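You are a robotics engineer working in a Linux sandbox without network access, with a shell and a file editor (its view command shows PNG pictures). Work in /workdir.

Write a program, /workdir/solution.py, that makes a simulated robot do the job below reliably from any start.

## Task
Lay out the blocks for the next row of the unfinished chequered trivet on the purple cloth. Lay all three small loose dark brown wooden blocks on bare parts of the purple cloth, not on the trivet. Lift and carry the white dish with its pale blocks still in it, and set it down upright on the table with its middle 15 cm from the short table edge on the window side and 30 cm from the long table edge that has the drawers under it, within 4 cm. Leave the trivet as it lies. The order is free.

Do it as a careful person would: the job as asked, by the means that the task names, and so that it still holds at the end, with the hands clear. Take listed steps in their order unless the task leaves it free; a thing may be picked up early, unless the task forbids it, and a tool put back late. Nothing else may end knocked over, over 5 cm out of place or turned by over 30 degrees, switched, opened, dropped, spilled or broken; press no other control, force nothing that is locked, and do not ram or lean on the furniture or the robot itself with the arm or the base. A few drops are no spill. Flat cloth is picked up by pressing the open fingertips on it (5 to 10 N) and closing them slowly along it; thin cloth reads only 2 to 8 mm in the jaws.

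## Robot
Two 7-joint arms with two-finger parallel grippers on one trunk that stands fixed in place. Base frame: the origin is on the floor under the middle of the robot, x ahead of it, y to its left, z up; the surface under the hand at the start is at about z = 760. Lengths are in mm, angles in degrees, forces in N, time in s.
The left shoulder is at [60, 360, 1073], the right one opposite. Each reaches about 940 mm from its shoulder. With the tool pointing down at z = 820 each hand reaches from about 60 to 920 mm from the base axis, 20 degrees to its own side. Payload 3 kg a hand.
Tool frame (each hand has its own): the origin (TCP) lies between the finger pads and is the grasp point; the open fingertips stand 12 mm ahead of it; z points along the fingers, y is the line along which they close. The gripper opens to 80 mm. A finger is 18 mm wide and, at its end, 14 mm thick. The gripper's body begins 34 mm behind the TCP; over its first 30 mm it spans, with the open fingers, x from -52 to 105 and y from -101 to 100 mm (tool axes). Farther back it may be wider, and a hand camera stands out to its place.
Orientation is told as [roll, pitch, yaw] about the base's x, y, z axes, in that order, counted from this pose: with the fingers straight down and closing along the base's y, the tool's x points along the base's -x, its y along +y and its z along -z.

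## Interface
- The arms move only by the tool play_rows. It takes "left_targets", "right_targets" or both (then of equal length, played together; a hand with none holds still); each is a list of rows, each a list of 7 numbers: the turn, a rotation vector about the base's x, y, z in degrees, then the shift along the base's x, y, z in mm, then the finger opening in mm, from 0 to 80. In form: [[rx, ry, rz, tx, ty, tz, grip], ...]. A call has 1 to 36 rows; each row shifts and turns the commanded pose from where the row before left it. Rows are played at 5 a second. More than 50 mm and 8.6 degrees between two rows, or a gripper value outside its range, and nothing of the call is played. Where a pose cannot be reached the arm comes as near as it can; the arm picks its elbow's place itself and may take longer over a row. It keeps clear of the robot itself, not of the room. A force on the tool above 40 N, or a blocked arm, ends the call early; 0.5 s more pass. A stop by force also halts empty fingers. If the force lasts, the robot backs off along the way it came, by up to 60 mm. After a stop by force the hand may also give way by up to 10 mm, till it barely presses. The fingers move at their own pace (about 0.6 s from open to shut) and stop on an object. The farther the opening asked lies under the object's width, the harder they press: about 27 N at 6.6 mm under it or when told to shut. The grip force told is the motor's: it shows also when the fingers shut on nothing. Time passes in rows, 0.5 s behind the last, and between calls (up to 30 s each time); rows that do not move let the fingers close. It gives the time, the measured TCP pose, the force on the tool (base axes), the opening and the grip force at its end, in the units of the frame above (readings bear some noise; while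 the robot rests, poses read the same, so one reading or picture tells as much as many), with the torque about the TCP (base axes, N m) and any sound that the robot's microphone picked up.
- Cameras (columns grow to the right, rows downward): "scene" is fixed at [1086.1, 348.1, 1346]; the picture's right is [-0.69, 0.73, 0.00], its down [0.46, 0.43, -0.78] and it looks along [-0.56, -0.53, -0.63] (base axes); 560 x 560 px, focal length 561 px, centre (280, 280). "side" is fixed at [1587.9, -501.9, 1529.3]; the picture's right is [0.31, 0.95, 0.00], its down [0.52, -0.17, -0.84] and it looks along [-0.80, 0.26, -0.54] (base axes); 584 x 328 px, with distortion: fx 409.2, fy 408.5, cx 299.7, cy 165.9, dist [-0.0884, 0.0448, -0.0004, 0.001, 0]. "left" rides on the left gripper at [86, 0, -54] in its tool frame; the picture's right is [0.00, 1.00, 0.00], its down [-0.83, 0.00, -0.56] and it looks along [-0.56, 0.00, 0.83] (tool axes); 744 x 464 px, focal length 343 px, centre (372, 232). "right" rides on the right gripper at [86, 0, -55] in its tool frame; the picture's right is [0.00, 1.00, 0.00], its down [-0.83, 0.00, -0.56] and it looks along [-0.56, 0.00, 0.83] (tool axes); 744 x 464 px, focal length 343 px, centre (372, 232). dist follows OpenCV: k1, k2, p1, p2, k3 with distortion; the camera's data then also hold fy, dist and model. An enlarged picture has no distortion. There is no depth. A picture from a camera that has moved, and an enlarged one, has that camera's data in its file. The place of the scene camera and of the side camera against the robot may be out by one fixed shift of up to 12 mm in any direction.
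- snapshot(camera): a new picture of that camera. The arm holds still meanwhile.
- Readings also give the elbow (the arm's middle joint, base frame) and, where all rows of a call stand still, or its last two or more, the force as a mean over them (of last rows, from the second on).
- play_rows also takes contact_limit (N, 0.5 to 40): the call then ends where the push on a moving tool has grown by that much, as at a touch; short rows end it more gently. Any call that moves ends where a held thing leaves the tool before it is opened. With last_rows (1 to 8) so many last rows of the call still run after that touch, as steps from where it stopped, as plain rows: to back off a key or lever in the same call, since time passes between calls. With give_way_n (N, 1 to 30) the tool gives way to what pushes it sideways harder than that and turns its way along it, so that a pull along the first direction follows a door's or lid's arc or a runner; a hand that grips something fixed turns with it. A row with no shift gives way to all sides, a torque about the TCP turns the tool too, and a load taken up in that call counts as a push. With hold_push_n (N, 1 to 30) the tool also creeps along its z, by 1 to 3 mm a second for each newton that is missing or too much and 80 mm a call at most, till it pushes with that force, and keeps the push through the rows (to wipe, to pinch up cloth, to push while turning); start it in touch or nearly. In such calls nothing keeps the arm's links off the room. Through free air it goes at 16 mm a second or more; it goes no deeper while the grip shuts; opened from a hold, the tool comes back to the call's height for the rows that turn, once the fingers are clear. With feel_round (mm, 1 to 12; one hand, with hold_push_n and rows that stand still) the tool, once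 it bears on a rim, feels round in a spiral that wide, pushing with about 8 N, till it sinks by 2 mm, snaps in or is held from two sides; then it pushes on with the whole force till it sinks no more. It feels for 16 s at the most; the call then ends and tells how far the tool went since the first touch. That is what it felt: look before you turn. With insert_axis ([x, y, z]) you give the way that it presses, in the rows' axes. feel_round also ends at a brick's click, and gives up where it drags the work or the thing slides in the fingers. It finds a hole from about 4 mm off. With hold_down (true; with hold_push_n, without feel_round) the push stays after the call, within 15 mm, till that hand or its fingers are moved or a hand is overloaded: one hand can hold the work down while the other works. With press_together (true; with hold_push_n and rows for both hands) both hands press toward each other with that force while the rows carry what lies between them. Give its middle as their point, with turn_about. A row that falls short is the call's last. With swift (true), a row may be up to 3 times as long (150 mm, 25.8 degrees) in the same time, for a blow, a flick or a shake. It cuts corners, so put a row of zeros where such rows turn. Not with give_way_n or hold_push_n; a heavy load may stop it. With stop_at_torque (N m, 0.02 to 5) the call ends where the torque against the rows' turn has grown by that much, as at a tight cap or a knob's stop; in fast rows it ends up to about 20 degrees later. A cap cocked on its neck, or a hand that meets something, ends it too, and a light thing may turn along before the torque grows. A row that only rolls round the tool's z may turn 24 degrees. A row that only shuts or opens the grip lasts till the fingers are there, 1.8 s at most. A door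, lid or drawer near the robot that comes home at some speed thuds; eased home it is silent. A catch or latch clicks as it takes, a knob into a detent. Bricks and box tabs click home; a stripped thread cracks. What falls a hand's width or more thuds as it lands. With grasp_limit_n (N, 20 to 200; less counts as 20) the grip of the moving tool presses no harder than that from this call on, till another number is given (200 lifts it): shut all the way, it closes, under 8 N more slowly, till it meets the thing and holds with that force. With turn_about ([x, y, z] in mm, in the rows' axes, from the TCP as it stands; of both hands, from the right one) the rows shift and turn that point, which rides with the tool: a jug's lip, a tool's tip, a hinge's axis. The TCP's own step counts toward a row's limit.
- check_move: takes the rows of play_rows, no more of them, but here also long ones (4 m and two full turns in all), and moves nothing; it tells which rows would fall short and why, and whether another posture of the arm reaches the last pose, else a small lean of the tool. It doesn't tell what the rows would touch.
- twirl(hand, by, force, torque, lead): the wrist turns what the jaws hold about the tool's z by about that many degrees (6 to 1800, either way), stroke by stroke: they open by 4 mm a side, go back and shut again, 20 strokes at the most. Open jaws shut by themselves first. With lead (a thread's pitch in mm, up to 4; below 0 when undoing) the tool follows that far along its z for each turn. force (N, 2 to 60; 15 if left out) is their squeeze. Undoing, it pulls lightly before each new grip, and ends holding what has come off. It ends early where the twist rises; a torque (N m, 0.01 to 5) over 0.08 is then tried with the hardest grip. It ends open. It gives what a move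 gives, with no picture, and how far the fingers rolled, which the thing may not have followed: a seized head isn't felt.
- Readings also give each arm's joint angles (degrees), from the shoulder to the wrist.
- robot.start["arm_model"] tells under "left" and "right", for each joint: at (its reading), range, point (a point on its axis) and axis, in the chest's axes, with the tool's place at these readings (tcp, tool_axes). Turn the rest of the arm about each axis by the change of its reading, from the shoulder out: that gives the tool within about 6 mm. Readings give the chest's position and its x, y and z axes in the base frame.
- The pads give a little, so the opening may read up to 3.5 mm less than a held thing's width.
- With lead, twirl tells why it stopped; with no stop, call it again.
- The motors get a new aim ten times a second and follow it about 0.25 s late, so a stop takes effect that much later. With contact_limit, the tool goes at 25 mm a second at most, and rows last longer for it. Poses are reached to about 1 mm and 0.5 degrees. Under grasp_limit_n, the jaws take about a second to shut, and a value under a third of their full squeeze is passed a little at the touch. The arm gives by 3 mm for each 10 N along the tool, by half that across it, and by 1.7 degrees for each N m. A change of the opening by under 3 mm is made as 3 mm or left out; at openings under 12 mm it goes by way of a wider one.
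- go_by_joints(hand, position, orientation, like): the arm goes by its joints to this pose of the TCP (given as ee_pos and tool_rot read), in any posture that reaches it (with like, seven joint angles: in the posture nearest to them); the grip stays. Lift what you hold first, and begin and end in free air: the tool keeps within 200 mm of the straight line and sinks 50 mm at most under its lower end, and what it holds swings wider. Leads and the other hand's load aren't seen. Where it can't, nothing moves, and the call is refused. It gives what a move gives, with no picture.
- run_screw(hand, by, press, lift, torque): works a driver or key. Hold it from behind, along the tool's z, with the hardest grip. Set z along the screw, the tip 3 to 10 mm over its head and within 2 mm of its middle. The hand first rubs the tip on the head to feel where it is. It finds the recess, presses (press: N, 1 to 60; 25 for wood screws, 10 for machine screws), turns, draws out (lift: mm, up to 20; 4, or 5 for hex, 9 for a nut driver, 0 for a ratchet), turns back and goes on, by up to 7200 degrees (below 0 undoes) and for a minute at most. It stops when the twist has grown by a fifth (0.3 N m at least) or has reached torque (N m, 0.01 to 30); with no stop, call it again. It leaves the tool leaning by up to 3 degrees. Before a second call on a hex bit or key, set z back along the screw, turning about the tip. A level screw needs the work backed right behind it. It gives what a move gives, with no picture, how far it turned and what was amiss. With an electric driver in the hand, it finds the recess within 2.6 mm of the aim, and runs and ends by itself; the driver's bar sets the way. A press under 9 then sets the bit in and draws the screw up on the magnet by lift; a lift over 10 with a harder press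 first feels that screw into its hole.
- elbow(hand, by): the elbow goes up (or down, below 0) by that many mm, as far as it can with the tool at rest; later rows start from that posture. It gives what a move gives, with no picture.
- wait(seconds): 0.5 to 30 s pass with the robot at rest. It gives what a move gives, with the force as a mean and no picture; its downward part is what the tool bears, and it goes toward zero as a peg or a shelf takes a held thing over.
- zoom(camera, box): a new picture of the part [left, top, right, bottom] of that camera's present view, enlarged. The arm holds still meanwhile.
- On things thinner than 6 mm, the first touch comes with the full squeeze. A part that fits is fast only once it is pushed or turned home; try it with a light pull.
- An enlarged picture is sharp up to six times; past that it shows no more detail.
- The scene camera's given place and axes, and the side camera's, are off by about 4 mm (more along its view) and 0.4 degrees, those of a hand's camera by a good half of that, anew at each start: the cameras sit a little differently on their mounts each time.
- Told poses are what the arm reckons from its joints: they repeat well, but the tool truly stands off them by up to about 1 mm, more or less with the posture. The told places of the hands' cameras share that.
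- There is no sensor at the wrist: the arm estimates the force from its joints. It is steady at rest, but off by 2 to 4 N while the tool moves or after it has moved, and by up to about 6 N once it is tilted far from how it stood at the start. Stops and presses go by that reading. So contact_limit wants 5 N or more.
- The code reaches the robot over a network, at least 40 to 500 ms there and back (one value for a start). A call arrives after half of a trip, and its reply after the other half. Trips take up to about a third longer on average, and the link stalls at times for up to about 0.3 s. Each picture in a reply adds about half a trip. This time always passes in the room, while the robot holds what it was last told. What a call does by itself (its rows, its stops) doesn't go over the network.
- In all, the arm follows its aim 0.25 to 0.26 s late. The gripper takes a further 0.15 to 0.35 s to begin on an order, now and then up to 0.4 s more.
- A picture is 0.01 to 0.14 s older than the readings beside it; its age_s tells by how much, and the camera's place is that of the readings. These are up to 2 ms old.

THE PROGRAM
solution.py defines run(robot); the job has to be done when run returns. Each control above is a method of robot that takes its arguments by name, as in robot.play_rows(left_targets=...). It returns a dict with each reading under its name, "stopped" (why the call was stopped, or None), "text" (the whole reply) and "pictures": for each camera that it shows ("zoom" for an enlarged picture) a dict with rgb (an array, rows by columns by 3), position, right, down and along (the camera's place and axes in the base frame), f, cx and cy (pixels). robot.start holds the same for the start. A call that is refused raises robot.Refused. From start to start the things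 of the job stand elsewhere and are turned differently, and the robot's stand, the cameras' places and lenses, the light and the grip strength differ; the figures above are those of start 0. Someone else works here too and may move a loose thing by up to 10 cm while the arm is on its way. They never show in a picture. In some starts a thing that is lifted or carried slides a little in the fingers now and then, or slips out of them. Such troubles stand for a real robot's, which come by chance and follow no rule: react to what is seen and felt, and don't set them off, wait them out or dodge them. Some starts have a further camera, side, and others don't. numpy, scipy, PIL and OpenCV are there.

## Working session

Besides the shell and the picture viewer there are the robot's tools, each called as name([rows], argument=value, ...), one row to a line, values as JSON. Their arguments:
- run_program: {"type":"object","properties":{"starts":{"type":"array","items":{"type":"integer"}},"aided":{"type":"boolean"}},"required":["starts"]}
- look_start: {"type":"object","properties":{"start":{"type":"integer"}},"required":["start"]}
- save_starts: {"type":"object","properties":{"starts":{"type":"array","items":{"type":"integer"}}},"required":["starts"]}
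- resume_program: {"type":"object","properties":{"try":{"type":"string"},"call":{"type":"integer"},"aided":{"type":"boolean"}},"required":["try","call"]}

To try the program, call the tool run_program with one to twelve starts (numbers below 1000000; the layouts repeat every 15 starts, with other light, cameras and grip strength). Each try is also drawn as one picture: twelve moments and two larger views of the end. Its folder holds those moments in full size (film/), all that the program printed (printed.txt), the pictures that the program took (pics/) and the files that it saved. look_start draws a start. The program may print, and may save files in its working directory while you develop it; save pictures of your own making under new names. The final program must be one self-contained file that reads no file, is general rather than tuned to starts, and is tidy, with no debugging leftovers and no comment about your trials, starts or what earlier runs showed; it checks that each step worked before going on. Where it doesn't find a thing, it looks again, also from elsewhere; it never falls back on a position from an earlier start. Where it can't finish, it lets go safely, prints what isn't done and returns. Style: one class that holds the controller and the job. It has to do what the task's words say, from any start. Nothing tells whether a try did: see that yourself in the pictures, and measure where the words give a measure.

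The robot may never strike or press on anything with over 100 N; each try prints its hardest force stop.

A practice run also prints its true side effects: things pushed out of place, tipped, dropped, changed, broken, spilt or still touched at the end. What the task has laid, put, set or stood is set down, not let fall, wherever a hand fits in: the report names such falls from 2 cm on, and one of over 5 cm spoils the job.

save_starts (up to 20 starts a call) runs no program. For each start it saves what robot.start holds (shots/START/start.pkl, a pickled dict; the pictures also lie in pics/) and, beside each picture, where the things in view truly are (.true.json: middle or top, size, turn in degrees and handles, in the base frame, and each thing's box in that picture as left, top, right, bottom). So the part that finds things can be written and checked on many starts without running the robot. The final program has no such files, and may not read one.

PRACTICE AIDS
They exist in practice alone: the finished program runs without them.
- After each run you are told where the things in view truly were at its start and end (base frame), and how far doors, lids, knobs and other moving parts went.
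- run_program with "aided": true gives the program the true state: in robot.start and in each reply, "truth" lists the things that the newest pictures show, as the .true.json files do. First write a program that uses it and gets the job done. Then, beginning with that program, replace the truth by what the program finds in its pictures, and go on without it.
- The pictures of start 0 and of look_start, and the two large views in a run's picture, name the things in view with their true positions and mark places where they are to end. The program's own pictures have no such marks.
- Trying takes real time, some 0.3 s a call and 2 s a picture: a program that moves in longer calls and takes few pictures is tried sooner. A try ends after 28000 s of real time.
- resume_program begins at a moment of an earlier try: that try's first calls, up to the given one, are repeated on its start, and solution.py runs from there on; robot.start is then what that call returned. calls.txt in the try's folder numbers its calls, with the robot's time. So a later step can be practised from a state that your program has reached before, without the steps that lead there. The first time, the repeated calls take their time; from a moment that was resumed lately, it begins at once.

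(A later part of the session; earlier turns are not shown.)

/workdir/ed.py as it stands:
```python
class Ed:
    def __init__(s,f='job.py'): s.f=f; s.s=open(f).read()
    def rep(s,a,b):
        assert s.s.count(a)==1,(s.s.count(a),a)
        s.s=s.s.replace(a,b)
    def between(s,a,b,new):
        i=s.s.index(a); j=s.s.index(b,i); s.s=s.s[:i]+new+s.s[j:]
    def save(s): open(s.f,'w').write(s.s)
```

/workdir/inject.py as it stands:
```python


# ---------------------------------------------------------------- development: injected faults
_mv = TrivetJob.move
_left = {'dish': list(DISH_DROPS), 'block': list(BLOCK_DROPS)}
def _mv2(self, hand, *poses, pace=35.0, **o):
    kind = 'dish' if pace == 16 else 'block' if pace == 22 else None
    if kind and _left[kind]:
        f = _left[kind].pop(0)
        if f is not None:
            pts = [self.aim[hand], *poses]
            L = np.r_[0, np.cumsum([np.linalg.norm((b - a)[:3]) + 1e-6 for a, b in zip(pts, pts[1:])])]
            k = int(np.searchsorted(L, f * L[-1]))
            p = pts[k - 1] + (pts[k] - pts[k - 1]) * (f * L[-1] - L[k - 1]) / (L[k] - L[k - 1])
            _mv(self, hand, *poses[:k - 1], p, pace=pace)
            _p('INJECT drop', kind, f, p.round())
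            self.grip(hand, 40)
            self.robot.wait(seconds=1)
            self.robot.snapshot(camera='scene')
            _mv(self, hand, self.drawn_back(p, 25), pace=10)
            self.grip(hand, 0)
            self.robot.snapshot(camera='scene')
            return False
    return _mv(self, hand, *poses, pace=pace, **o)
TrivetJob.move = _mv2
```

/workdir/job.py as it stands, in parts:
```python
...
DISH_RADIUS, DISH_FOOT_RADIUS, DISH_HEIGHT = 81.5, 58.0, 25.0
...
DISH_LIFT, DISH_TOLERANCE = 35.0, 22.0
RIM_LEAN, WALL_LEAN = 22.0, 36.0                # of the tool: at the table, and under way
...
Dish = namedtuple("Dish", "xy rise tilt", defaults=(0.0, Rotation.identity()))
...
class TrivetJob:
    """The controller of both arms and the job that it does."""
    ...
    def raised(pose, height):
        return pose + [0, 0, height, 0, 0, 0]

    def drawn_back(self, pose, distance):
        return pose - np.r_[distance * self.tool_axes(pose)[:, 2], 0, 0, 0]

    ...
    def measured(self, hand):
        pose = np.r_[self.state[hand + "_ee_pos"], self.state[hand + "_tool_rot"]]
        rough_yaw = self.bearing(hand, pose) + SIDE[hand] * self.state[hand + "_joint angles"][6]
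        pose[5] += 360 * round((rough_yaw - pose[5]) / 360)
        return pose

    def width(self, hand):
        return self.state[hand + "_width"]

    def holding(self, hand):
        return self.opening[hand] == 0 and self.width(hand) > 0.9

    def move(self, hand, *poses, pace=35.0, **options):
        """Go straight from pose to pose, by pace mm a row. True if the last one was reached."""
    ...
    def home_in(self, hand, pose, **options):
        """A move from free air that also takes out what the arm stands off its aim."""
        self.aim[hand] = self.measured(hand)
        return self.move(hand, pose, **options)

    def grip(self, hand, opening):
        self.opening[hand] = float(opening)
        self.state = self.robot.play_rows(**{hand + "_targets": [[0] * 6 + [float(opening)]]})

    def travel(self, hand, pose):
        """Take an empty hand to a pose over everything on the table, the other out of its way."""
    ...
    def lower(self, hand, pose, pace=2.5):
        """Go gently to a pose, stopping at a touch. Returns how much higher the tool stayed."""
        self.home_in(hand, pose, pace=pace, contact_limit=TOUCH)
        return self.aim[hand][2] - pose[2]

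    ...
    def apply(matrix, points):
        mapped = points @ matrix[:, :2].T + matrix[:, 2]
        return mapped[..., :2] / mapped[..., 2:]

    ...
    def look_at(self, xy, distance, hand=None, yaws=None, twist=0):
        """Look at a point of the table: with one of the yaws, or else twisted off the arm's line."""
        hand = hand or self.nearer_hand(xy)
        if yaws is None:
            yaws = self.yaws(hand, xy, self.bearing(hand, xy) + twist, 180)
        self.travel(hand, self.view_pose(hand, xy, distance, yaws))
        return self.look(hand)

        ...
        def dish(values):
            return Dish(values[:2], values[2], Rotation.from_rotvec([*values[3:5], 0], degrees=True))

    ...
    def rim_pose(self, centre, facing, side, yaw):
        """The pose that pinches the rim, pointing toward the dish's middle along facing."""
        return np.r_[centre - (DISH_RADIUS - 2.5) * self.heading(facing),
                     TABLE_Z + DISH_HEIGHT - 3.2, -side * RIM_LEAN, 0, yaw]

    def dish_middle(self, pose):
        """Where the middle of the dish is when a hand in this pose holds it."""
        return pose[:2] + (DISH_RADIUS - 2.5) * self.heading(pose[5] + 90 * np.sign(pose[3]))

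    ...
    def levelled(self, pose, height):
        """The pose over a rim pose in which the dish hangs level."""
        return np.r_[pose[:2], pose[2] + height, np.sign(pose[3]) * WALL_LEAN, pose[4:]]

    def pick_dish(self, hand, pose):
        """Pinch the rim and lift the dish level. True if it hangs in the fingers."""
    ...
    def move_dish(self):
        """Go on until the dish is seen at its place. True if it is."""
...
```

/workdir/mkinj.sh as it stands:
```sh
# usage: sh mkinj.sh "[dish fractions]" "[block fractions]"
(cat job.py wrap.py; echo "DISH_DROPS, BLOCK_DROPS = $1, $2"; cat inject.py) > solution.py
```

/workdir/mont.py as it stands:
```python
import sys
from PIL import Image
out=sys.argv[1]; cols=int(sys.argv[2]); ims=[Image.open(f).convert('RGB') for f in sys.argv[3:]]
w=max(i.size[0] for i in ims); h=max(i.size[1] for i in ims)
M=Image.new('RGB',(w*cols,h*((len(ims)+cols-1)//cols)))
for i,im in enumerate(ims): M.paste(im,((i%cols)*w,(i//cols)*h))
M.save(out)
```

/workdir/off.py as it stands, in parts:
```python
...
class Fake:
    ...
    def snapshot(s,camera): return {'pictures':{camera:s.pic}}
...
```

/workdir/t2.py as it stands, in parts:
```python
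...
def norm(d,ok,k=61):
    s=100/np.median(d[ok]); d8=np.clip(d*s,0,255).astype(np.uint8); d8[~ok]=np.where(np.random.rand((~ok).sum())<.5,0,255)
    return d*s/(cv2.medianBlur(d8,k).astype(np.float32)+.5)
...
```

```bash
cd /workdir; r=$(ls -d runs/018_*); sed -n 18,34p $r/trace.txt; grep "^lift" $r/trace.txt; python - <<'EOF'
import glob,cv2,numpy as np
fs=sorted(glob.glob('runs/018_*/pics/*_right.png'))[-14:]
ims=[cv2.imread(f)[:330,130:500] for f in fs[1:5]]
cv2.imwrite('v/a.png',np.hstack(ims))
EOF
```

```text
low z793.7 r-36.3 w2.2 Fz0.5 d[704.0, 176.0, 785.0] t1 mv1.0
down z787.4 r-23.8 w4.2 Fz5.8 d[705.0, 176.0, 775.0] t2 mv1.4
open z787.6 r-23.9 w19.5 Fz0.1 d[705.0, 176.0, 772.0] t0 mv2.0
back z824.3 r-22.1 w19.5 Fz0.7 d[705.0, 176.0, 772.0] t0 mv0.0
up z869.3 r-22.1 w19.5 Fz0.2 d[705.0, 176.0, 772.0] t0 mv0.0
in z782.2 r-22.1 w22.5 Fz-0.2 d[705.0, 176.0, 772.0] t0 mv0.0
shut z785.4 r-23.3 w6.2 Fz3.2 d[703.0, 177.0, 774.0] t1 mv1.3
lift z816.8 r-36.0 w3.5 Fz0.5 d[704.0, 178.0, 804.0] t1 mv21.1
low z793.3 r-36.0 w3.5 Fz-0.2 d[703.0, 179.0, 781.0] t1 mv0.0
down z787.1 r-23.5 w5.8 Fz4.3 d[702.0, 180.0, 774.0] t1 mv1.0
open z786.6 r-23.4 w20.2 Fz-0.5 d[703.0, 180.0, 772.0] t0 mv1.0
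back z824.6 r-22.3 w20.2 Fz1.1 d[703.0, 180.0, 772.0] t0 mv0.0
up z869.5 r-22.3 w20.2 Fz-0.7 d[703.0, 180.0, 772.0] t0 mv0.0
in z782.2 r-21.9 w20.2 Fz0.7 d[703.0, 180.0, 772.0] t0 mv0.0
shut z785.0 r-23.0 w6.5 Fz3.8 d[703.0, 181.0, 774.0] t1 mv1.0
lift z817.3 r-35.8 w3.8 Fz-0.1 d[704.0, 182.0, 805.0] t2 mv1.1
low z793.4 r-36.2 w3.8 Fz0.1 d[704.0, 181.0, 782.0] t3 mv0.0
lift z817.0 r-35.9 w2.2 Fz-0.5 d[704.0, 169.0, 808.0] t1 mv1.2
lift z816.6 r-35.9 w2.2 Fz-0.4 d[705.0, 176.0, 807.0] t1 mv0.6
lift z816.8 r-36.0 w3.5 Fz0.5 d[704.0, 178.0, 804.0] t1 mv21.1
lift z817.3 r-35.8 w3.8 Fz-0.1 d[704.0, 182.0, 805.0] t2 mv1.1
lift z816.1 r-35.9 w2.2 Fz-0.3 d[707.0, 184.0, 807.0] t1 mv0.5
lift z816.5 r-36.1 w2.2 Fz0.4 d[706.0, 185.0, 806.0] t1 mv0.0
lift z815.3 r-36.3 w3.2 Fz-2.1 d[709.0, 182.0, 806.0] t2 mv0.7
lift z817.0 r-35.8 w2.2 Fz-2.1 d[710.0, 176.0, 806.0] t1 mv1.0
lift z816.6 r-36.0 w2.2 Fz-0.6 d[707.0, 185.0, 807.0] t1 mv0.0
lift z816.1 r-35.9 w3.5 Fz-2.7 d[709.0, 191.0, 806.0] t2 mv0.7
lift z817.0 r-36.2 w3.8 Fz-0.4 d[708.0, 191.0, 807.0] t1 mv1.0
lift z816.3 r-35.8 w2.2 Fz-2.9 d[708.0, 194.0, 806.0] t1 mv0.9
lift z816.2 r-36.1 w2.2 Fz0.4 d[705.0, 197.0, 807.0] t1 mv1.0
lift z816.6 r-36.2 w3.8 Fz-1.0 d[704.0, 199.0, 806.0] t1 mv0.0
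```

View /workdir/v/a.png

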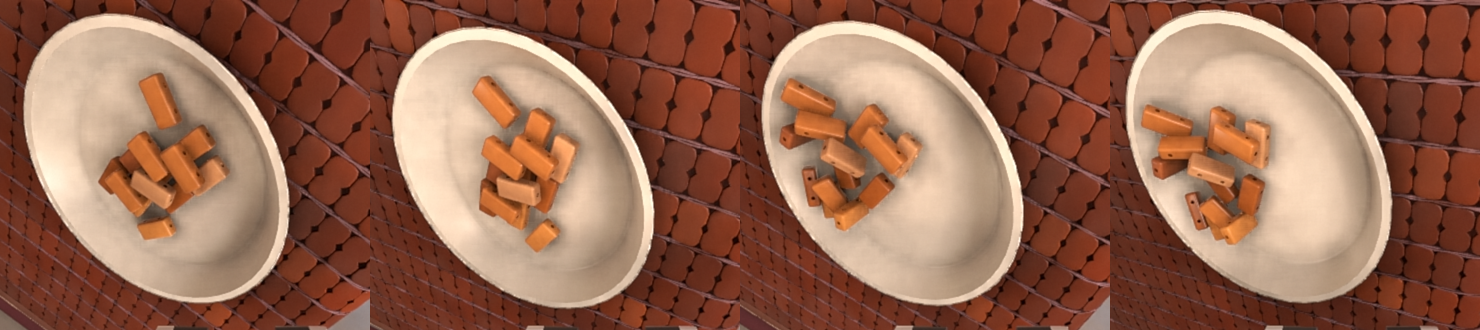

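```bash
cd /workdir; cat > probe3.py <<'EOF'


def run(robot):
    np.set_printoptions(suppress=True, precision=1)
    J = TrivetJob(robot)
    out = open('trace.txt', 'w')
    for h, xy, roll, yaw, o in (('right', (780, 260), -38, 90, 0), ('right', (780, 260), -33, 90, 0), ('right', (780, 260), -26, 90, 24), ('right', (780, 260), -22, 90, 40),
                             ('right', (780, 260), 36, -60, 0), ('left', (780, 260), 36, -90, 0), ('left', (780, 260), -36, 70, 0), ('left', (780, 260), 26, -90, 24)):
        J.opening[h] = float(o)
        pose = np.array([*xy, 800, roll, 0, yaw], float)
        J.travel(h, J.raised(pose, 30)); J.home_in(h, pose)
        J.home_in(h, J.raised(pose, -30), pace=1.0, contact_limit=5)
        m = J.measured(h); a = np.radians(abs(m[3]))
        print(h, roll, o, m, J.state[h + '_ft_force'], J.state[h + '_moment'], J.state['stopped'] is not None, 'body %.1f finger %.1f' % (100 * np.sin(a) - 36 * np.cos(a), 12 * np.cos(a) + (o / 2 + 14) * np.sin(a)), file=out, flush=True)
        J.move(h, J.raised(pose, 60))
EOF
cat job.py probe3.py > solution.py
```

```text
(no output)
```

resume_program(try="014_start1000", call=90)

```text
start 1000: the program ran to its end; ended at 334 s after 38 calls; force stops 0; side effects: none; picture: runs/019_start1000/film.png
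truly, at the start (base frame, mm): dark wooden block middle [708.0, 67.0, 764.0], turned -119.0 degrees; microfibre cloth middle [850.0, 5.0, 761.0], its own corners [[910.0, 115.0, 762.0], [727.0, 39.0, 762.0], [789.0, -107.0, 762.0], [974.0, -26.0, 762.0]], 100% lying open; dark wooden block middle [667.0, 130.0, 764.0], turned 124.0 degrees; dark wooden block middle [784.0, 151.0, 764.0], turned -138.0 degrees; white dish middle [750.0, -370.0, 772.0], turned 180.0 degrees; bamboo mat top [1300.0, -160.0, 760.0], turned -180.0 degrees; line spool middle [686.0, -218.0, 771.0], turned 180.0 degrees; threading needle middle [690.0, -92.0, 761.0], turned -80.0 degrees; spool line middle [745.0, -233.0, 764.0]; pale wooden block middle [717.0, -347.0, 768.0], turned -32.0 degrees; pale wooden block middle [748.0, -344.0, 776.0], turned 8.0 degrees; pale wooden block middle [740.0, -347.0, 768.0], turned -69.0 degrees; pale wooden block middle [753.0, -337.0, 768.0], turned -68.0 degrees; pale wooden block middle [741.0, -367.0, 776.0], turned 32.0 degrees; working line middle [732.0, -17.0, 762.0]; pale wooden block middle [736.0, -375.0, 768.0], turned -69.0 degrees
truly, at the end (base frame, mm): dark wooden block middle [797.0, -67.0, 767.0], turned -157.0 degrees; microfibre cloth middle [850.0, 5.0, 761.0], its own corners [[910.0, 115.0, 762.0], [727.0, 39.0, 762.0], [789.0, -107.0, 762.0], [974.0, -26.0, 762.0]], 100% lying open; dark wooden block middle [781.0, -46.0, 767.0], turned 113.0 degrees; dark wooden block middle [748.0, 36.0, 768.0], turned -157.0 degrees; white dish middle [750.0, -370.0, 772.0], turned 180.0 degrees; bamboo mat top [1300.0, -160.0, 760.0], turned -180.0 degrees; block pair middle [878.0, 82.0, 767.0], turned to 0.1 degrees (shut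 0.0, open 16.0); block pair middle [855.0, 70.0, 767.0], turned to 0.1 degrees (shut 0.0, open 16.0); block pair middle [832.0, 58.0, 767.0], turned to -1.5 degrees (shut 0.0, open 16.0); block pair middle [810.0, 46.0, 767.0], turned to -0.0 degrees (shut 0.0, open 16.0); block pair middle [787.0, 33.0, 767.0], turned to -0.0 degrees (shut 0.0, open 16.0); block pair middle [890.0, 59.0, 766.0], turned to 0.1 degrees (shut 0.0, open 16.0); block pair middle [867.0, 47.0, 766.0], turned to 0.0 degrees (shut 0.0, open 16.0); block pair middle [845.0, 35.0, 766.0], turned to -0.8 degrees (shut 0.0, open 16.0); block pair middle [822.0, 23.0, 766.0], turned to -0.0 degrees (shut 0.0, open 16.0); inner strung block middle [801.0, 12.0, 766.0], turned -62.0 degrees
truly, parts that move: block pair turns from 0 (shut) to 16 (open) degrees: -0 at the start, -0 to -0 on the way, -0 at the end; block pair turns from 0 (shut) to 16 (open) degrees: -0 at the start, -0 to -0 on the way, -0 at the end; block pair turns from 0 (shut) to 16 (open) degrees: -0 at the start, -0 to -0 on the way, -0 at the end; block pair turns from 0 (shut) to 16 (open) degrees: -0 at the start, -0 to -0 on the way, -0 at the end; block pair turns from 0 (shut) to 16 (open) degrees: -0 at the start, -0 to -0 on the way, -0 at the end; block pair turns from 0 (shut) to 16 (open) degrees: -0 at the start, -0 to -0 on the way, -0 at the end; block pair turns from 0 (shut) to 16 (open) degrees: -0 at the start, -0 to -0 on the way, -0 at the end; block pair turns from 0 (shut) to 16 (open) degrees: -0 at the start, -0 to -0 on the way, -0 at the end
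```

```bash
cd /workdir; cat runs/019_*/trace.txt
```

```text
right -38 0 [719.5 207.8 789.7 -37.8  -0.2  90.2] [-0.2, -1.8, 2.0] [0.09, 0.09, 0.01] True body 32.8 finger 18.1
right -33 0 [715.  205.6 780.6 -32.4  -0.1  89.7] [-0.2, -2.1, 1.3] [0.32, 0.04, 0.02] True body 23.2 finger 17.6
right -26 24 [709.2 199.4 782.6 -25.9   0.2  89.8] [0.1, -1.1, 1.1] [0.11, 0.01, -0.15] True body 11.3 finger 22.2
right -22 40 [703.7 193.3 784.3 -21.6   0.2  89.9] [0.7, -0.7, 1.2] [0.05, 0.14, -0.16] True body 3.3 finger 23.7
right 36 0 [731.1 216.9 786.6  35.7  -0.1 -60. ] [-1.4, -1.5, -0.2] [0.14, 0.01, -0.15] True body 29.1 finger 17.9
left 36 0 [779.7 259.6 786.4  35.9  -0.3 -90.3] [-0.6, 1.2, 2.2] [-0.24, 0.06, -0.19] True body 29.5 finger 17.9
left -36 0 [779.3 260.  786.5 -35.8   0.1  69.9] [0.6, -0.9, 2.6] [-0.03, 0.1, -0.06] True body 29.3 finger 17.9
left 26 24 [779.8 259.8 782.6  25.7  -0.2 -89.9] [1.3, 0.9, 1.1] [-0.2, 0.17, -0.07] True body 10.9 finger 22.1
```

```bash
cd /workdir; cat > e3.py <<'EOF'
from ed import Ed
e=Ed()
e.rep('DISH_LIFT, DISH_TOLERANCE = 35.0, 22.0','DISH_LIFT, DISH_TOLERANCE = 36.0, 22.0')
e.rep('RIM_LEAN, WALL_LEAN = 22.0, 36.0 ','RIM_LEAN, WALL_LEAN = 32.0, 36.0 ')
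e.rep('''        self.dish = None
        self.corner''','''        self.dish = None
        self.dish_turn = 0.0
        self.corner''')
e.rep('((107, 10, 18), (160, 70, 40), (100, 44, 40, -side * 92))','((102, 10, 18), (165, 60, 60), (100, 44, 40, -side * 92))')
e.rep('(0, 12, -12, 24, -24, 40, -40, 60, -60, 90, -90)','(0, 10, -10, 20, -20, 40, -40, 60, -60, 90, -90)')
e.rep('''                    cost = abs(swing) / 3 + 10 * (abs(swing) > 25) + askew / 10 + 20 * sunk - room
''','''                    turned = abs(self.dish_turn + swing)
                    cost = turned + 100 * (turned > 25) + askew / 10 + 20 * sunk - room
''')
e.rep('(int(2 * DISH_FOOT_RADIUS) - 11,) * 2','(int(2 * DISH_FOOT_RADIUS) - 23,) * 2')
e.between('        self.home_in(hand, self.drawn_back(grip, 25), pace=15)','    def move_dish(','''        self.home_in(hand, self.drawn_back(grip, 25), pace=15)
        if self.lower(hand, self.drawn_back(grip, 5)) < 3:
            self.grip(hand, 12)         # wider open, the outer finger would meet the table
            self.lower(hand, grip)
            self.grip(hand, 0)
            if self.holding(hand) and self.width(hand) < 10:
                self.carries += 1
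                self.move(hand, self.levelled(pose, 12 + self.dish.rise), pace=6)
                self.move(hand, self.levelled(pose, DISH_LIFT), pace=6)
                if self.holding(hand):
                    return True
        self.release_dish(hand)
        return False

    def set_dish_down(self, hand, pose):
        """Lower the dish, straightening the tool for the last bit to keep its body off the table."""
        if self.holding(hand):
            self.lower(hand, self.levelled(pose, 10), pace=4)
            self.lower(hand, self.raised(pose, 0.5), pace=4)
        self.release_dish(hand)

    def release_dish(self, hand):
        for opening, distance in ((12, 6), (24, 45)):
            self.grip(hand, opening)
            self.move(hand, self.drawn_back(self.aim[hand], distance), pace=8)

''')
e.rep('''                self.dish = Dish(self.dish_middle(here))
''','''                self.dish = Dish(self.dish_middle(here))
                self.dish_turn += here[5] - start[5]
''')
e.save()
EOF
python e3.py; cat > probe2.py <<'EOF'


def run(robot):
    np.set_printoptions(suppress=True, precision=1)
    J = TrivetJob(robot); h = 'right'; J.active = h
    out = open('trace.txt', 'w'); last = [None]; D = [None]
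    def show(tag, r=None):
        r = r or J.state
        T = r.get('truth', [])
        d = [t for t in T if t['name'] == 'white dish']
        if not d: print(tag, 'no dish', file=out, flush=True); return
        d = d[0]; D[0] = np.array(d['centre'][:2])
        R = Rotation.from_euler('z', -d['yaw'], degrees=True)
        P = np.array([R.apply(np.array(t['centre']) - d['centre'])[:2] for t in T if t['name'].startswith('pale')])
        mv = -1
        if last[0] is not None and len(P):
            mv = np.median(np.linalg.norm(P[:, None] - last[0], axis=2).min(axis=1))
        if len(P) > 5: last[0] = P
        print(f"{tag} z{J.state[h + '_ee_pos'][2]} r{J.state[h + '_tool_rot'][0]} w{J.width(h)} Fz{J.state[h + '_ft_force'][2]} {'STOP' if J.state['stopped'] else ''} d{d['centre']} y{d['yaw']} t{d.get('tilt')} mv{mv:.1f}", file=out, flush=True)
    mv0, g0 = J.move, J.grip
    def mv(*a, **k):
        r = mv0(*a, **k); show('move'); return r
    def g(*a, **k):
        r = g0(*a, **k); show('grip'); return r
    J.move, J.grip = mv, g
    J.look_at(np.array([750., -370]), 300, h); show('start', robot.snapshot(camera=h))
    for i in range(CYCLES):
        facing = (-10, -20, -15, -5, -12, -18, -8)[i % 7]
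        J.dish = Dish(D[0] + [(0, 0), (3, 0), (-3, 0), (0, 2), (1, -3)][i % 5])
        pose = J.rim_pose(J.dish.xy, facing, 1, facing + 90)
        print('cycle', i, file=out)
        if J.pick_dish(h, pose):
            J.set_dish_down(h, J.rim_pose(np.array([750., -370]), facing, 1, facing + 90))
CYCLES = 20
EOF
cat job.py probe2.py > solution.py
```

```text
(no output)
```

resume_program(try="014_start1000", call=90, aided=true)

```text
start 1000: the program ran to its end; ended at 665 s after 303 calls; force stops 0; side effects: none; picture: runs/020_start1000/film.png
truly, at the start (base frame, mm): dark wooden block middle [708.0, 67.0, 764.0], turned -119.0 degrees; microfibre cloth middle [850.0, 5.0, 761.0], its own corners [[910.0, 115.0, 762.0], [727.0, 39.0, 762.0], [789.0, -107.0, 762.0], [974.0, -26.0, 762.0]], 100% lying open; dark wooden block middle [667.0, 130.0, 764.0], turned 124.0 degrees; dark wooden block middle [784.0, 151.0, 764.0], turned -138.0 degrees; white dish middle [750.0, -370.0, 772.0], turned 180.0 degrees; bamboo mat top [1300.0, -160.0, 760.0], turned -180.0 degrees; line spool middle [686.0, -218.0, 771.0], turned 180.0 degrees; threading needle middle [690.0, -92.0, 761.0], turned -80.0 degrees; spool line middle [745.0, -233.0, 764.0]; pale wooden block middle [717.0, -347.0, 768.0], turned -32.0 degrees; pale wooden block middle [748.0, -344.0, 776.0], turned 8.0 degrees; pale wooden block middle [740.0, -347.0, 768.0], turned -69.0 degrees; pale wooden block middle [753.0, -337.0, 768.0], turned -68.0 degrees; pale wooden block middle [741.0, -367.0, 776.0], turned 32.0 degrees; working line middle [732.0, -17.0, 762.0]; pale wooden block middle [736.0, -375.0, 768.0], turned -69.0 degrees
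truly, at the end (base frame, mm): dark wooden block middle [797.0, -67.0, 767.0], turned -157.0 degrees; microfibre cloth middle [850.0, 5.0, 761.0], its own corners [[910.0, 115.0, 762.0], [727.0, 39.0, 762.0], [789.0, -107.0, 762.0], [974.0, -26.0, 762.0]], 100% lying open; dark wooden block middle [781.0, -46.0, 767.0], turned 113.0 degrees; dark wooden block middle [748.0, 36.0, 768.0], turned -157.0 degrees; white dish middle [749.0, -372.0, 772.0], turned 176.0 degrees; bamboo mat top [1300.0, -160.0, 760.0], turned -180.0 degrees; pale wooden block middle [721.0, -348.0, 768.0], turned -40.0 degrees; pale wooden block middle [742.0, -368.0, 776.0], turned 28.0 degrees; pale wooden block middle [742.0, -347.0, 768.0], turned -73.0 degrees; pale wooden block middle [747.0, -347.0, 776.0], turned 4.0 degrees; pale wooden block middle [737.0, -375.0, 768.0], turned -70.0 degrees; pale wooden block middle [755.0, -340.0, 768.0], turned -76.0 degrees; pale wooden block middle [750.0, -373.0, 768.0], turned -70.0 degrees; pale wooden block middle [757.0, -378.0, 776.0], turned 13.0 degrees; pale wooden block middle [752.0, -394.0, 776.0], turned 6.0 degrees; pale wooden block middle [745.0, -402.0, 768.0], turned -64.0 degrees
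truly, parts that move: block pair turns from 0 (shut) to 16 (open) degrees: -0 at the start, -0 to -0 on the way, -0 at the end; block pair turns from 0 (shut) to 16 (open) degrees: -0 at the start, -0 to -0 on the way, -0 at the end; block pair turns from 0 (shut) to 16 (open) degrees: -0 at the start, -0 to -0 on the way, -0 at the end; block pair turns from 0 (shut) to 16 (open) degrees: -0 at the start, -0 to -0 on the way, -0 at the end; block pair turns from 0 (shut) to 16 (open) degrees: -0 at the start, -0 to -0 on the way, -0 at the end; block pair turns from 0 (shut) to 16 (open) degrees: -0 at the start, -0 to -0 on the way, -0 at the end; block pair turns from 0 (shut) to 16 (open) degrees: -0 at the start, -0 to -0 on the way, -0 at the end
```

```bash
cd /workdir; r=$(ls -d runs/020_*); sed -n 3,19p $r/trace.txt; echo; grep -c STOP $r/trace.txt; grep STOP $r/trace.txt | head; echo; awk '{m=substr($NF,3)+0; if (m>1.5) print}' $r/trace.txt; grep -c "no dish" $r/trace.txt; grep -E "z81[6-9]" $r/trace.txt | grep -E "w[1-5]\." | cut -c1-80 | head -20
```

```text
cycle 0
move z842.8 r-32.1 w21.5 Fz0.7  d[750.0, -370.0, 772.0] y180.0 t0 mv0.0
move z802.9 r-31.8 w21.5 Fz1.2  d[750.0, -370.0, 772.0] y180.0 t0 mv0.0
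move z784.8 r-31.7 w21.5 Fz-0.3  d[750.0, -370.0, 772.0] y180.0 t0 mv0.0
grip z785.3 r-31.8 w11.5 Fz-1.3  d[750.0, -370.0, 772.0] y180.0 t0 mv0.0
move z781.9 r-32.2 w11.5 Fz0.4  d[750.0, -370.0, 772.0] y180.0 t0 mv0.0
grip z783.8 r-32.9 w2.5 Fz1.5  d[751.0, -369.0, 773.0] y-179.0 t1 mv1.3
move z793.5 r-36.2 w2.2 Fz-0.7  d[751.0, -367.0, 784.0] y-178.0 t1 mv0.8
move z817.8 r-36.2 w2.2 Fz-0.7  d[750.0, -368.0, 808.0] y-178.0 t1 mv1.0
move z791.7 r-36.2 w2.2 Fz0.8  d[751.0, -368.0, 782.0] y-178.0 t1 mv0.5
move z785.9 r-32.6 w2.2 Fz2.7  d[752.0, -367.0, 774.0] y-178.0 t2 mv0.0
grip z782.9 r-31.6 w12.2 Fz0.4  d[752.0, -367.0, 772.0] y-178.0 t0 mv0.0
move z788.2 r-31.6 w12.2 Fz-0.9  d[752.0, -367.0, 772.0] y-178.0 t0 mv0.0
grip z788.2 r-31.6 w24.2 Fz-0.9  d[752.0, -367.0, 772.0] y-178.0 t0 mv0.0
move z826.6 r-31.6 w24.2 Fz0.6  d[752.0, -367.0, 772.0] y-178.0 t0 mv0.0
cycle 1
move z842.4 r-31.6 w21.2 Fz-0.1  d[752.0, -367.0, 772.0] y-178.0 t0 mv0.0

0

grip z783.9 r-32.8 w3.5 Fz4.7  d[751.0, -367.0, 774.0] y-179.0 t1 mv1.7
grip z784.1 r-32.9 w2.5 Fz5.2  d[749.0, -373.0, 774.0] y176.0 t1 mv1.8
grip z784.3 r-32.9 w3.2 Fz3.5  d[750.0, -364.0, 773.0] y179.0 t1 mv3.7
grip z784.8 r-32.8 w3.0 Fz3.3  d[752.0, -368.0, 774.0] y176.0 t1 mv2.9
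grip z784.4 r-32.4 w2.5 Fz3.2  d[757.0, -364.0, 774.0] y179.0 t2 mv1.7
grip z783.7 r-32.5 w2.5 Fz4.6  d[748.0, -369.0, 773.0] y175.0 t1 mv3.8
grip z783.5 r-33.0 w2.5 Fz2.3  d[754.0, -364.0, 773.0] y180.0 t1 mv2.5
grip z784.5 r-33.0 w2.5 Fz3.4  d[752.0, -373.0, 774.0] y177.0 t2 mv2.4
0
move z817.8 r-36.2 w2.2 Fz-0.7  d[750.0, -368.0, 808.0] y-178.0 t1 mv1.0
move z817.4 r-35.9 w3.5 Fz-0.9  d[753.0, -371.0, 807.0] y-180.0 t2 mv1.0
move z818.1 r-36.0 w2.2 Fz-1.1  d[745.0, -375.0, 808.0] y178.0 t1 mv0.5
move z817.3 r-36.0 w3.2 Fz-1.2  d[750.0, -366.0, 807.0] y-178.0 t2 mv1.0
move z817.0 r-35.8 w2.2 Fz-1.2  d[753.0, -368.0, 808.0] y-179.0 t1 mv0.0
move z817.5 r-36.0 w2.2 Fz0.2  d[748.0, -374.0, 808.0] y176.0 t2 mv0.0
move z817.6 r-35.7 w3.5 Fz0.2  d[751.0, -375.0, 808.0] y176.0 t2 mv1.0
move z818.4 r-35.8 w3.0 Fz1.1  d[749.0, -363.0, 807.0] y180.0 t2 mv0.0
move z817.6 r-35.6 w2.8 Fz0.0  d[750.0, -369.0, 806.0] y176.0 t3 mv1.2
move z817.7 r-35.8 w2.2 Fz0.0  d[751.0, -374.0, 808.0] y177.0 t1 mv1.0
move z817.7 r-35.9 w3.8 Fz0.8  d[752.0, -365.0, 807.0] y176.0 t1 mv0.0
move z817.6 r-35.7 w2.2 Fz-0.3  d[755.0, -364.0, 808.0] y179.0 t2 mv1.0
move z817.9 r-35.7 w2.2 Fz-1.3  d[747.0, -370.0, 807.0] y175.0 t1 mv0.0
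move z817.7 r-36.0 w3.2 Fz-0.5  d[751.0, -369.0, 807.0] y179.0 t2 mv1.0
move z817.8 r-36.1 w2.5 Fz-1.6  d[754.0, -365.0, 808.0] y-179.0 t2 mv1.0
move z817.3 r-36.4 w2.8 Fz-1.0  d[749.0, -372.0, 807.0] y175.0 t2 mv0.5
move z816.6 r-36.2 w2.2 Fz0.5  d[752.0, -372.0, 808.0] y177.0 t1 mv1.2
move z817.4 r-36.0 w3.8 Fz-1.5  d[746.0, -368.0, 807.0] y177.0 t1 mv1.0
move z817.1 r-35.9 w2.2 Fz-0.6  d[752.0, -364.0, 807.0] y-180.0 t1 mv1.0
move z817.6 r-36.3 w2.2 Fz-0.7  d[750.0, -373.0, 809.0] y176.0 t2 mv0.5
```

```bash
cd /workdir; sh mkinj.sh "[0.52, 0.3]" "[]"; python -c "import ast;ast.parse(open('solution.py').read())"
```

```text
(no output)
```

resume_program(try="014_start1000", call=90)

```text
start 1000: the program ran to its end; ended at 1271 s after 380 calls; force stops 0; side effects: pale block was pushed out of place; picture: runs/021_start1000/film.png
truly, at the start (base frame, mm): dark wooden block middle [708.0, 67.0, 764.0], turned -119.0 degrees; microfibre cloth middle [850.0, 5.0, 761.0], its own corners [[910.0, 115.0, 762.0], [727.0, 39.0, 762.0], [789.0, -107.0, 762.0], [974.0, -26.0, 762.0]], 100% lying open; dark wooden block middle [667.0, 130.0, 764.0], turned 124.0 degrees; dark wooden block middle [784.0, 151.0, 764.0], turned -138.0 degrees; white dish middle [750.0, -370.0, 772.0], turned 180.0 degrees; bamboo mat top [1300.0, -160.0, 760.0], turned -180.0 degrees; line spool middle [686.0, -218.0, 771.0], turned 180.0 degrees; threading needle middle [690.0, -92.0, 761.0], turned -80.0 degrees; spool line middle [745.0, -233.0, 764.0]; pale wooden block middle [717.0, -347.0, 768.0], turned -32.0 degrees; pale wooden block middle [748.0, -344.0, 776.0], turned 8.0 degrees; pale wooden block middle [740.0, -347.0, 768.0], turned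 -69.0 degrees; pale wooden block middle [753.0, -337.0, 768.0], turned -68.0 degrees; pale wooden block middle [741.0, -367.0, 776.0], turned 32.0 degrees; working line middle [732.0, -17.0, 762.0]; pale wooden block middle [736.0, -375.0, 768.0], turned -69.0 degrees
truly, at the end (base frame, mm): dark wooden block middle [806.0, -60.0, 768.0], turned -151.0 degrees; microfibre cloth middle [850.0, 5.0, 761.0], its own corners [[910.0, 115.0, 762.0], [728.0, 39.0, 762.0], [789.0, -106.0, 762.0], [974.0, -26.0, 762.0]], 100% lying open; dark wooden block middle [791.0, -39.0, 766.0], turned 110.0 degrees; dark wooden block middle [755.0, 37.0, 768.0], turned -155.0 degrees; white dish middle [770.0, -24.0, 783.0], turned 174.0 degrees; bamboo mat top [1300.0, -160.0, 760.0], turned -180.0 degrees; rubber stamp middle [615.0, -500.0, 797.0], turned -180.0 degrees; ink pad middle [750.0, -520.0, 768.0], turned -90.0 degrees
truly, parts that move: block pair turns from 0 (shut) to 16 (open) degrees: -0 at the start, -0 to -0 on the way, -0 at the end; block pair turns from 0 (shut) to 16 (open) degrees: -0 at the start, -0 to -0 on the way, -0 at the end; block pair turns from 0 (shut) to 16 (open) degrees: -0 at the start, -0 to -0 on the way, -0 at the end; block pair turns from 0 (shut) to 16 (open) degrees: -0 at the start, -0 to -0 on the way, -0 at the end; block pair turns from 0 (shut) to 16 (open) degrees: -0 at the start, -0 to -0 on the way, -0 at the end; block pair turns from 0 (shut) to 16 (open) degrees: -0 at the start, -0.1 to -0 on the way, -0.1 at the end; block pair turns from 0 (shut) to 16 (open) degrees: -0 at the start, -0 to -0 on the way, -0 at the end; block pair turns from 0 (shut) to 16 (open) degrees: -0 at the start, -0.1 to -0 on the way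, -0 at the end
Not done: 3 of the dark blocks were not seen on the cloth.
Not done: the dish was not seen at its place.
```

```bash
cd /workdir; python tr.py 021_start1000 0 | cut -c1-190 | tail -n +6 | head -40; python mont.py v/a.png 2 $(ls runs/021_start1000/pics/*scene.png | sed -n '1p;3p')
```

```text
#42 lay_blocks = 0
#46 fit_dish = Dish([ 751.8 -368.2],0,[0 0 0]) [ 752.4 -368.7 -5.1 1 -0.8 2.2]
#46 plan_dish = [right, [ 674 -354.4 781.8 -32 0 80 ], [629.6 181.8 781.8 -32 0 80 ]]
#46 dish_route = arr 758,-346 789,-278 834,-211 815,-144 756,-77 726,-11 717,56 711,123
#55 pick_dish = True
INJECT drop dish 0.52 [699. -88. 818. -36.   0.  80.]
#71 fit_dish = Dish([781 -99.3],1.8,[ 6 -2.3 0 ]) [781 -99.3 1.8 6 -2.3 2.2]
#71 plan_dish = [left, [720.5 -48.5 781.8 -32 0 50 ], [646.9 218.9 781.8 -32 0 50 ]]
#71 dish_route = arr 778,-88 769,-55 760,-21 750,12 741,46 732,79 723,112 714,146
#75 pick_dish = False
#80 fit_dish = Dish([783.1 -98.7],2.1,[ 6.4 -2.5 0 ]) [783.1 -98.7 2.1 6.4 -2.5 2.2]
#80 plan_dish = [left, [722.6 -47.9 781.8 -32 0 50 ], [646.9 218.9 781.8 -32 0 50 ]]
#80 dish_route = arr 780,-88 770,-54 761,-21 752,12 742,46 733,79 723,113 714,146
#83 pick_dish = False
#88 fit_dish = Dish([782.9 -98.7],2.8,[ 6.3 -2.7 0 ]) [782.9 -98.7 2.8 6.3 -2.7 1.7]
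#88 plan_dish = [left, [722.4 -47.9 781.8 -32 0 50 ], [646.9 218.9 781.8 -32 0 50 ]]
#88 dish_route = arr 780,-88 770,-54 761,-21 751,12 742,46 733,79 723,113 714,146
#91 pick_dish = False
#96 fit_dish = Dish([781.6 -98 ],3.5,[ 6 -3.1 0 ]) [781.6 -98 3.5 6 -3.1 1.5]
#96 plan_dish = [left, [721.1 -47.2 781.8 -32 0 50 ], [646.9 218.9 781.8 -32 0 50 ]]
#96 dish_route = arr 779,-87 769,-54 760,-20 751,13 741,46 732,79 723,113 714,146
#99 pick_dish = False
#104 fit_dish = Dish([782.2 -97.8],2.6,[ 6 -2.7 0 ]) [782.2 -97.8 2.6 6 -2.7 1.8]
#104 plan_dish = [left, [721.7 -47 781.8 -32 0 50 ], [646.9 218.9 781.8 -32 0 50 ]]
#104 dish_route = arr 779,-87 770,-53 760,-20 751,13 742,46 732,79 723,113 714,146
#107 pick_dish = False
#112 fit_dish = Dish([783.5 -98.9],0.3,[ 6.1 -2.5 0 ]) [783.5 -98.9 0.3 6.1 -2.5 2.7]
#112 plan_dish = [left, [723 -48.2 781.8 -32 0 50 ], [646.9 218.9 781.8 -32 0 50 ]]
#112 dish_route = arr 780,-88 771,-54 761,-21 752,12 742,46 733,79 723,112 714,146
#115 pick_dish = False
#120 fit_dish = Dish([782.7 -98.7],2.1,[ 5.9 -2.7 0 ]) [782.7 -98.7 2.1 5.9 -2.7 2.1]
#120 plan_dish = [left, [722.2 -47.9 781.8 -32 0 50 ], [646.9 218.9 781.8 -32 0 50 ]]
#120 dish_route = arr 780,-88 770,-54 761,-21 751,12 742,46 732,79 723,113 714,146
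#123 pick_dish = False
#128 fit_dish = Dish([784.3 -98.2],-1.4,[ 6.5 -2.6 0 ]) [784.3 -98.2 -1.4 6.5 -2.6 3.3]
#128 plan_dish = [left, [723.8 -47.4 781.8 -32 0 50 ], [646.9 218.9 781.8 -32 0 50 ]]
#128 move_dish = False
#130 > survey [1]
#150 > survey [2]
#156 t626.6 left n9 [779.2, 83.9, 972.6] [0.3, -3.3, -25.2] w21.5 F[0.2, -0.2, -0.4] M[-0.04, 0.09, -0.03]  left hand out of reach, approached as far as the arm can: row 8 (row 8: joint 1 at
```

View /workdir/v/a.png

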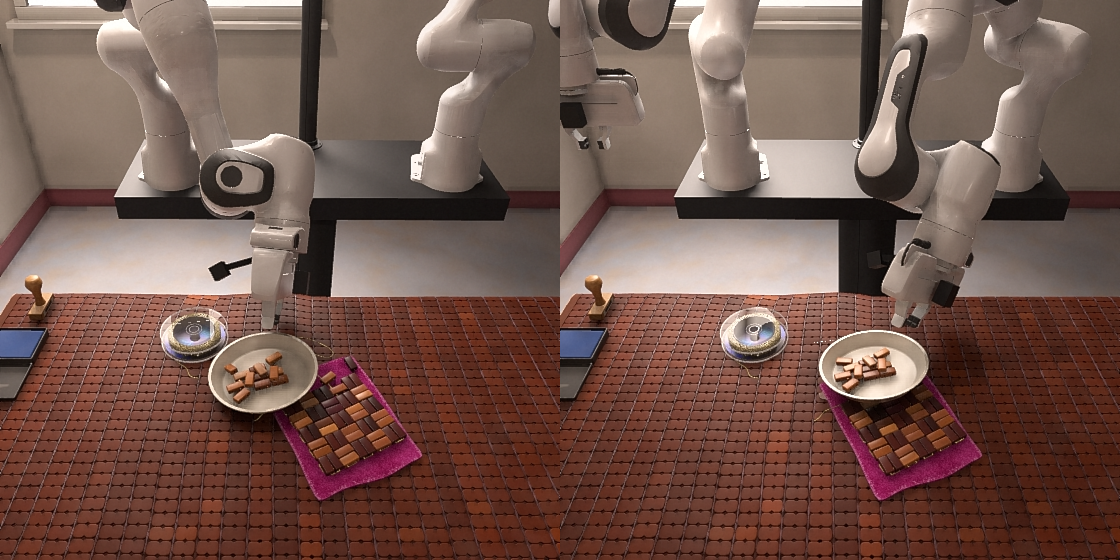

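```bash
cd /workdir; grep -nE "^ +#(7[2-5]|8[1-3]) |find_rim =" runs/021_start1000/trace.txt | sed -n '8,24p' | cut -c1-200; python tr.py 021_start1000 1 | grep -vE "dish_route|survey|out of reach" | cut -c1-150 | awk -F'[# ]' '$2>130 || /INJ/' | grep -vE "plan_dish" | grep -v "Rim.*,1[0-9][0-9])" | head -40
```

```text
51:< find_rim = Rim([ 749.4 -368.3],56)  cpu0.2
122:< find_rim = Rim([ 752.1 -369.2],120)  cpu0.3
124:< find_rim = Rim([ 751.4 -367.1],120)  cpu0.3
137:< find_rim = Rim([ 745.8 -367.7],49)  cpu0.2
171:< find_rim = Rim([781.6 -96.2],120)  cpu0.2
173:< find_rim = Rim([782.9 -96.8],120)  cpu0.2
181:      #72 t362.0 right n36 [500.0, -397.4, 993.1] [0.0, 6.8, 55.6] w24.0 F[-0.5, 1.3, 2.4] M[-0.03, -0.09, -0.2]  
182:      #73 t365.2 right n13 [428.3, -521.5, 999.6] [-0.1, 0.0, 0.0] w24.0 F[0.4, -0.6, -0.1] M[0.18, -0.04, -0.22]  
183:      #74 t371.6 left n28 [687.5, -30.4, 847.1] [-29.7, -6.2, 49.6] w21.5 F[0.6, -0.6, 1.5] M[-0.01, 0.2, -0.06]  
185:      #75 snapshot {'camera': 'left'}
188:< find_rim = None  cpu0.2
200:< find_rim = Rim([784.6 -95.5],120)  cpu0.3
202:< find_rim = Rim([785.7 -95.6],120)  cpu0.2
210:      #81 t394.4 right n21 [429.5, -520.2, 998.5] [0.1, 0.0, 0.2] w24.0 F[0.6, 1.4, 0.4] M[0.0, 0.02, -0.18]  
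211:      #82 t400.9 left n28 [690.4, -30.3, 846.7] [-29.6, -6.4, 49.7] w21.5 F[0.7, -0.8, 0.8] M[-0.05, 0.13, -0.01]  
213:      #83 snapshot {'camera': 'left'}
216:< find_rim = None  cpu0.3
INJECT drop dish 0.52 [699. -88. 818. -36.   0.  80.]
#137 find_rim = Rim([ 786.7 -109.6],60)
#148 find_rim = Rim([ 781.8 -101.9],72)
#164 find_rim = Rim([ 790.1 -100.4],67)
#166 find_rim = Rim([783.4 -96.6],82)
#179 find_rim = Rim([ 785.6 -114.2],52)
#187 find_rim = Rim([787.5 -96.8],89)
#200 find_rim = Rim([ 787.1 -107.5],65)
#217 lay_blocks = 2
#222 fit_dish = Dish([783.2 -99.3],0.2,[ 6.5 -2.5 0 ]) [783.2 -99.3 0.2 6.5 -2.5 2.5]
#225 pick_dish = False
#230 fit_dish = Dish([783.8 -98.7],0.7,[ 6.8 -2.3 0 ]) [783.8 -98.7 0.7 6.8 -2.3 2.5]
#233 pick_dish = False
#238 fit_dish = Dish([782.6 -99.7],2,[ 5.9 -2.7 0 ]) [782.6 -99.7 2 5.9 -2.7 1.8]
#241 pick_dish = False
#246 fit_dish = Dish([782.2 -99.6],3.4,[ 6.1 -2.6 0 ]) [782.2 -99.6 3.4 6.1 -2.6 1.3]
#249 find_rim = Rim([ 785.2 -102.5],46)
#256 pick_dish = True
INJECT drop dish 0.3 [699.  31. 818. -36.   0.  50.]
#273 fit_dish = Dish([770.8 -22.9],5.4,[ 5.1 -8 0 ]) [770.8 -22.9 5.4 5.1 -8 1.9]
#276 pick_dish = False
#281 fit_dish = Dish([770.5 -22.4],5,[ 5.5 -8.7 0 ]) [770.5 -22.4 5 5.5 -8.7 2.1]
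#284 pick_dish = False
#289 fit_dish = Dish([770.5 -22.6],5.7,[ 5.6 -8.6 0 ]) [770.5 -22.6 5.7 5.6 -8.6 1.9]
#292 pick_dish = False
#298 fit_dish = Dish([771.7 -21.5],2,[ 5.5 -8.6 0 ]) [771.7 -21.5 2 5.5 -8.6 3.1]
#301 pick_dish = False
#306 fit_dish = Dish([770.7 -21.6],5.2,[ 4.9 -8.5 0 ]) [770.7 -21.6 5.2 4.9 -8.5 2.1]
#306 move_dish = False
#308 choose_spot = None
#308 lay_blocks = 3
#312 fit_dish = Dish([771.1 -21.7],3.5,[ 5.2 -8.9 0 ]) [771.1 -21.7 3.5 5.2 -8.9 2.6]
#315 pick_dish = False
#320 fit_dish = Dish([772.1 -21 ],2.5,[ 5 -7.8 0 ]) [772.1 -21 2.5 5 -7.8 3.2]
#323 pick_dish = False
#328 fit_dish = Dish([770.4 -22.3],6.3,[ 5.3 -8.1 0 ]) [770.4 -22.3 6.3 5.3 -8.1 1.8]
#331 pick_dish = False
#336 fit_dish = Dish([771.9 -21.7],2.3,[ 5.3 -8.3 0 ]) [771.9 -21.7 2.3 5.3 -8.3 3.2]
#339 pick_dish = False
#344 fit_dish = Dish([771 -21.5],5,[ 5.3 -8 0 ]) [771 -21.5 5 5.3 -8 2.4]
```

```bash
cd /workdir; python - <<'EOF'
import re,glob,subprocess
tr=open('runs/021_start1000/trace.txt').read()
sn=re.findall(r'#(\d+) snapshot',tr); fs=sorted(f for f in glob.glob('runs/021_start1000/pics/*.png') if '/000_' not in f)
m=dict(zip(sn,fs)); print(m['48'],m['75'],m['276'])
subprocess.run(['python','mont.py','v/a.png','2',m['48'],m['75']])
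EOF
```

```text
runs/021_start1000/pics/168_right.png runs/021_start1000/pics/194_right.png runs/021_start1000/pics/412_right.png
```

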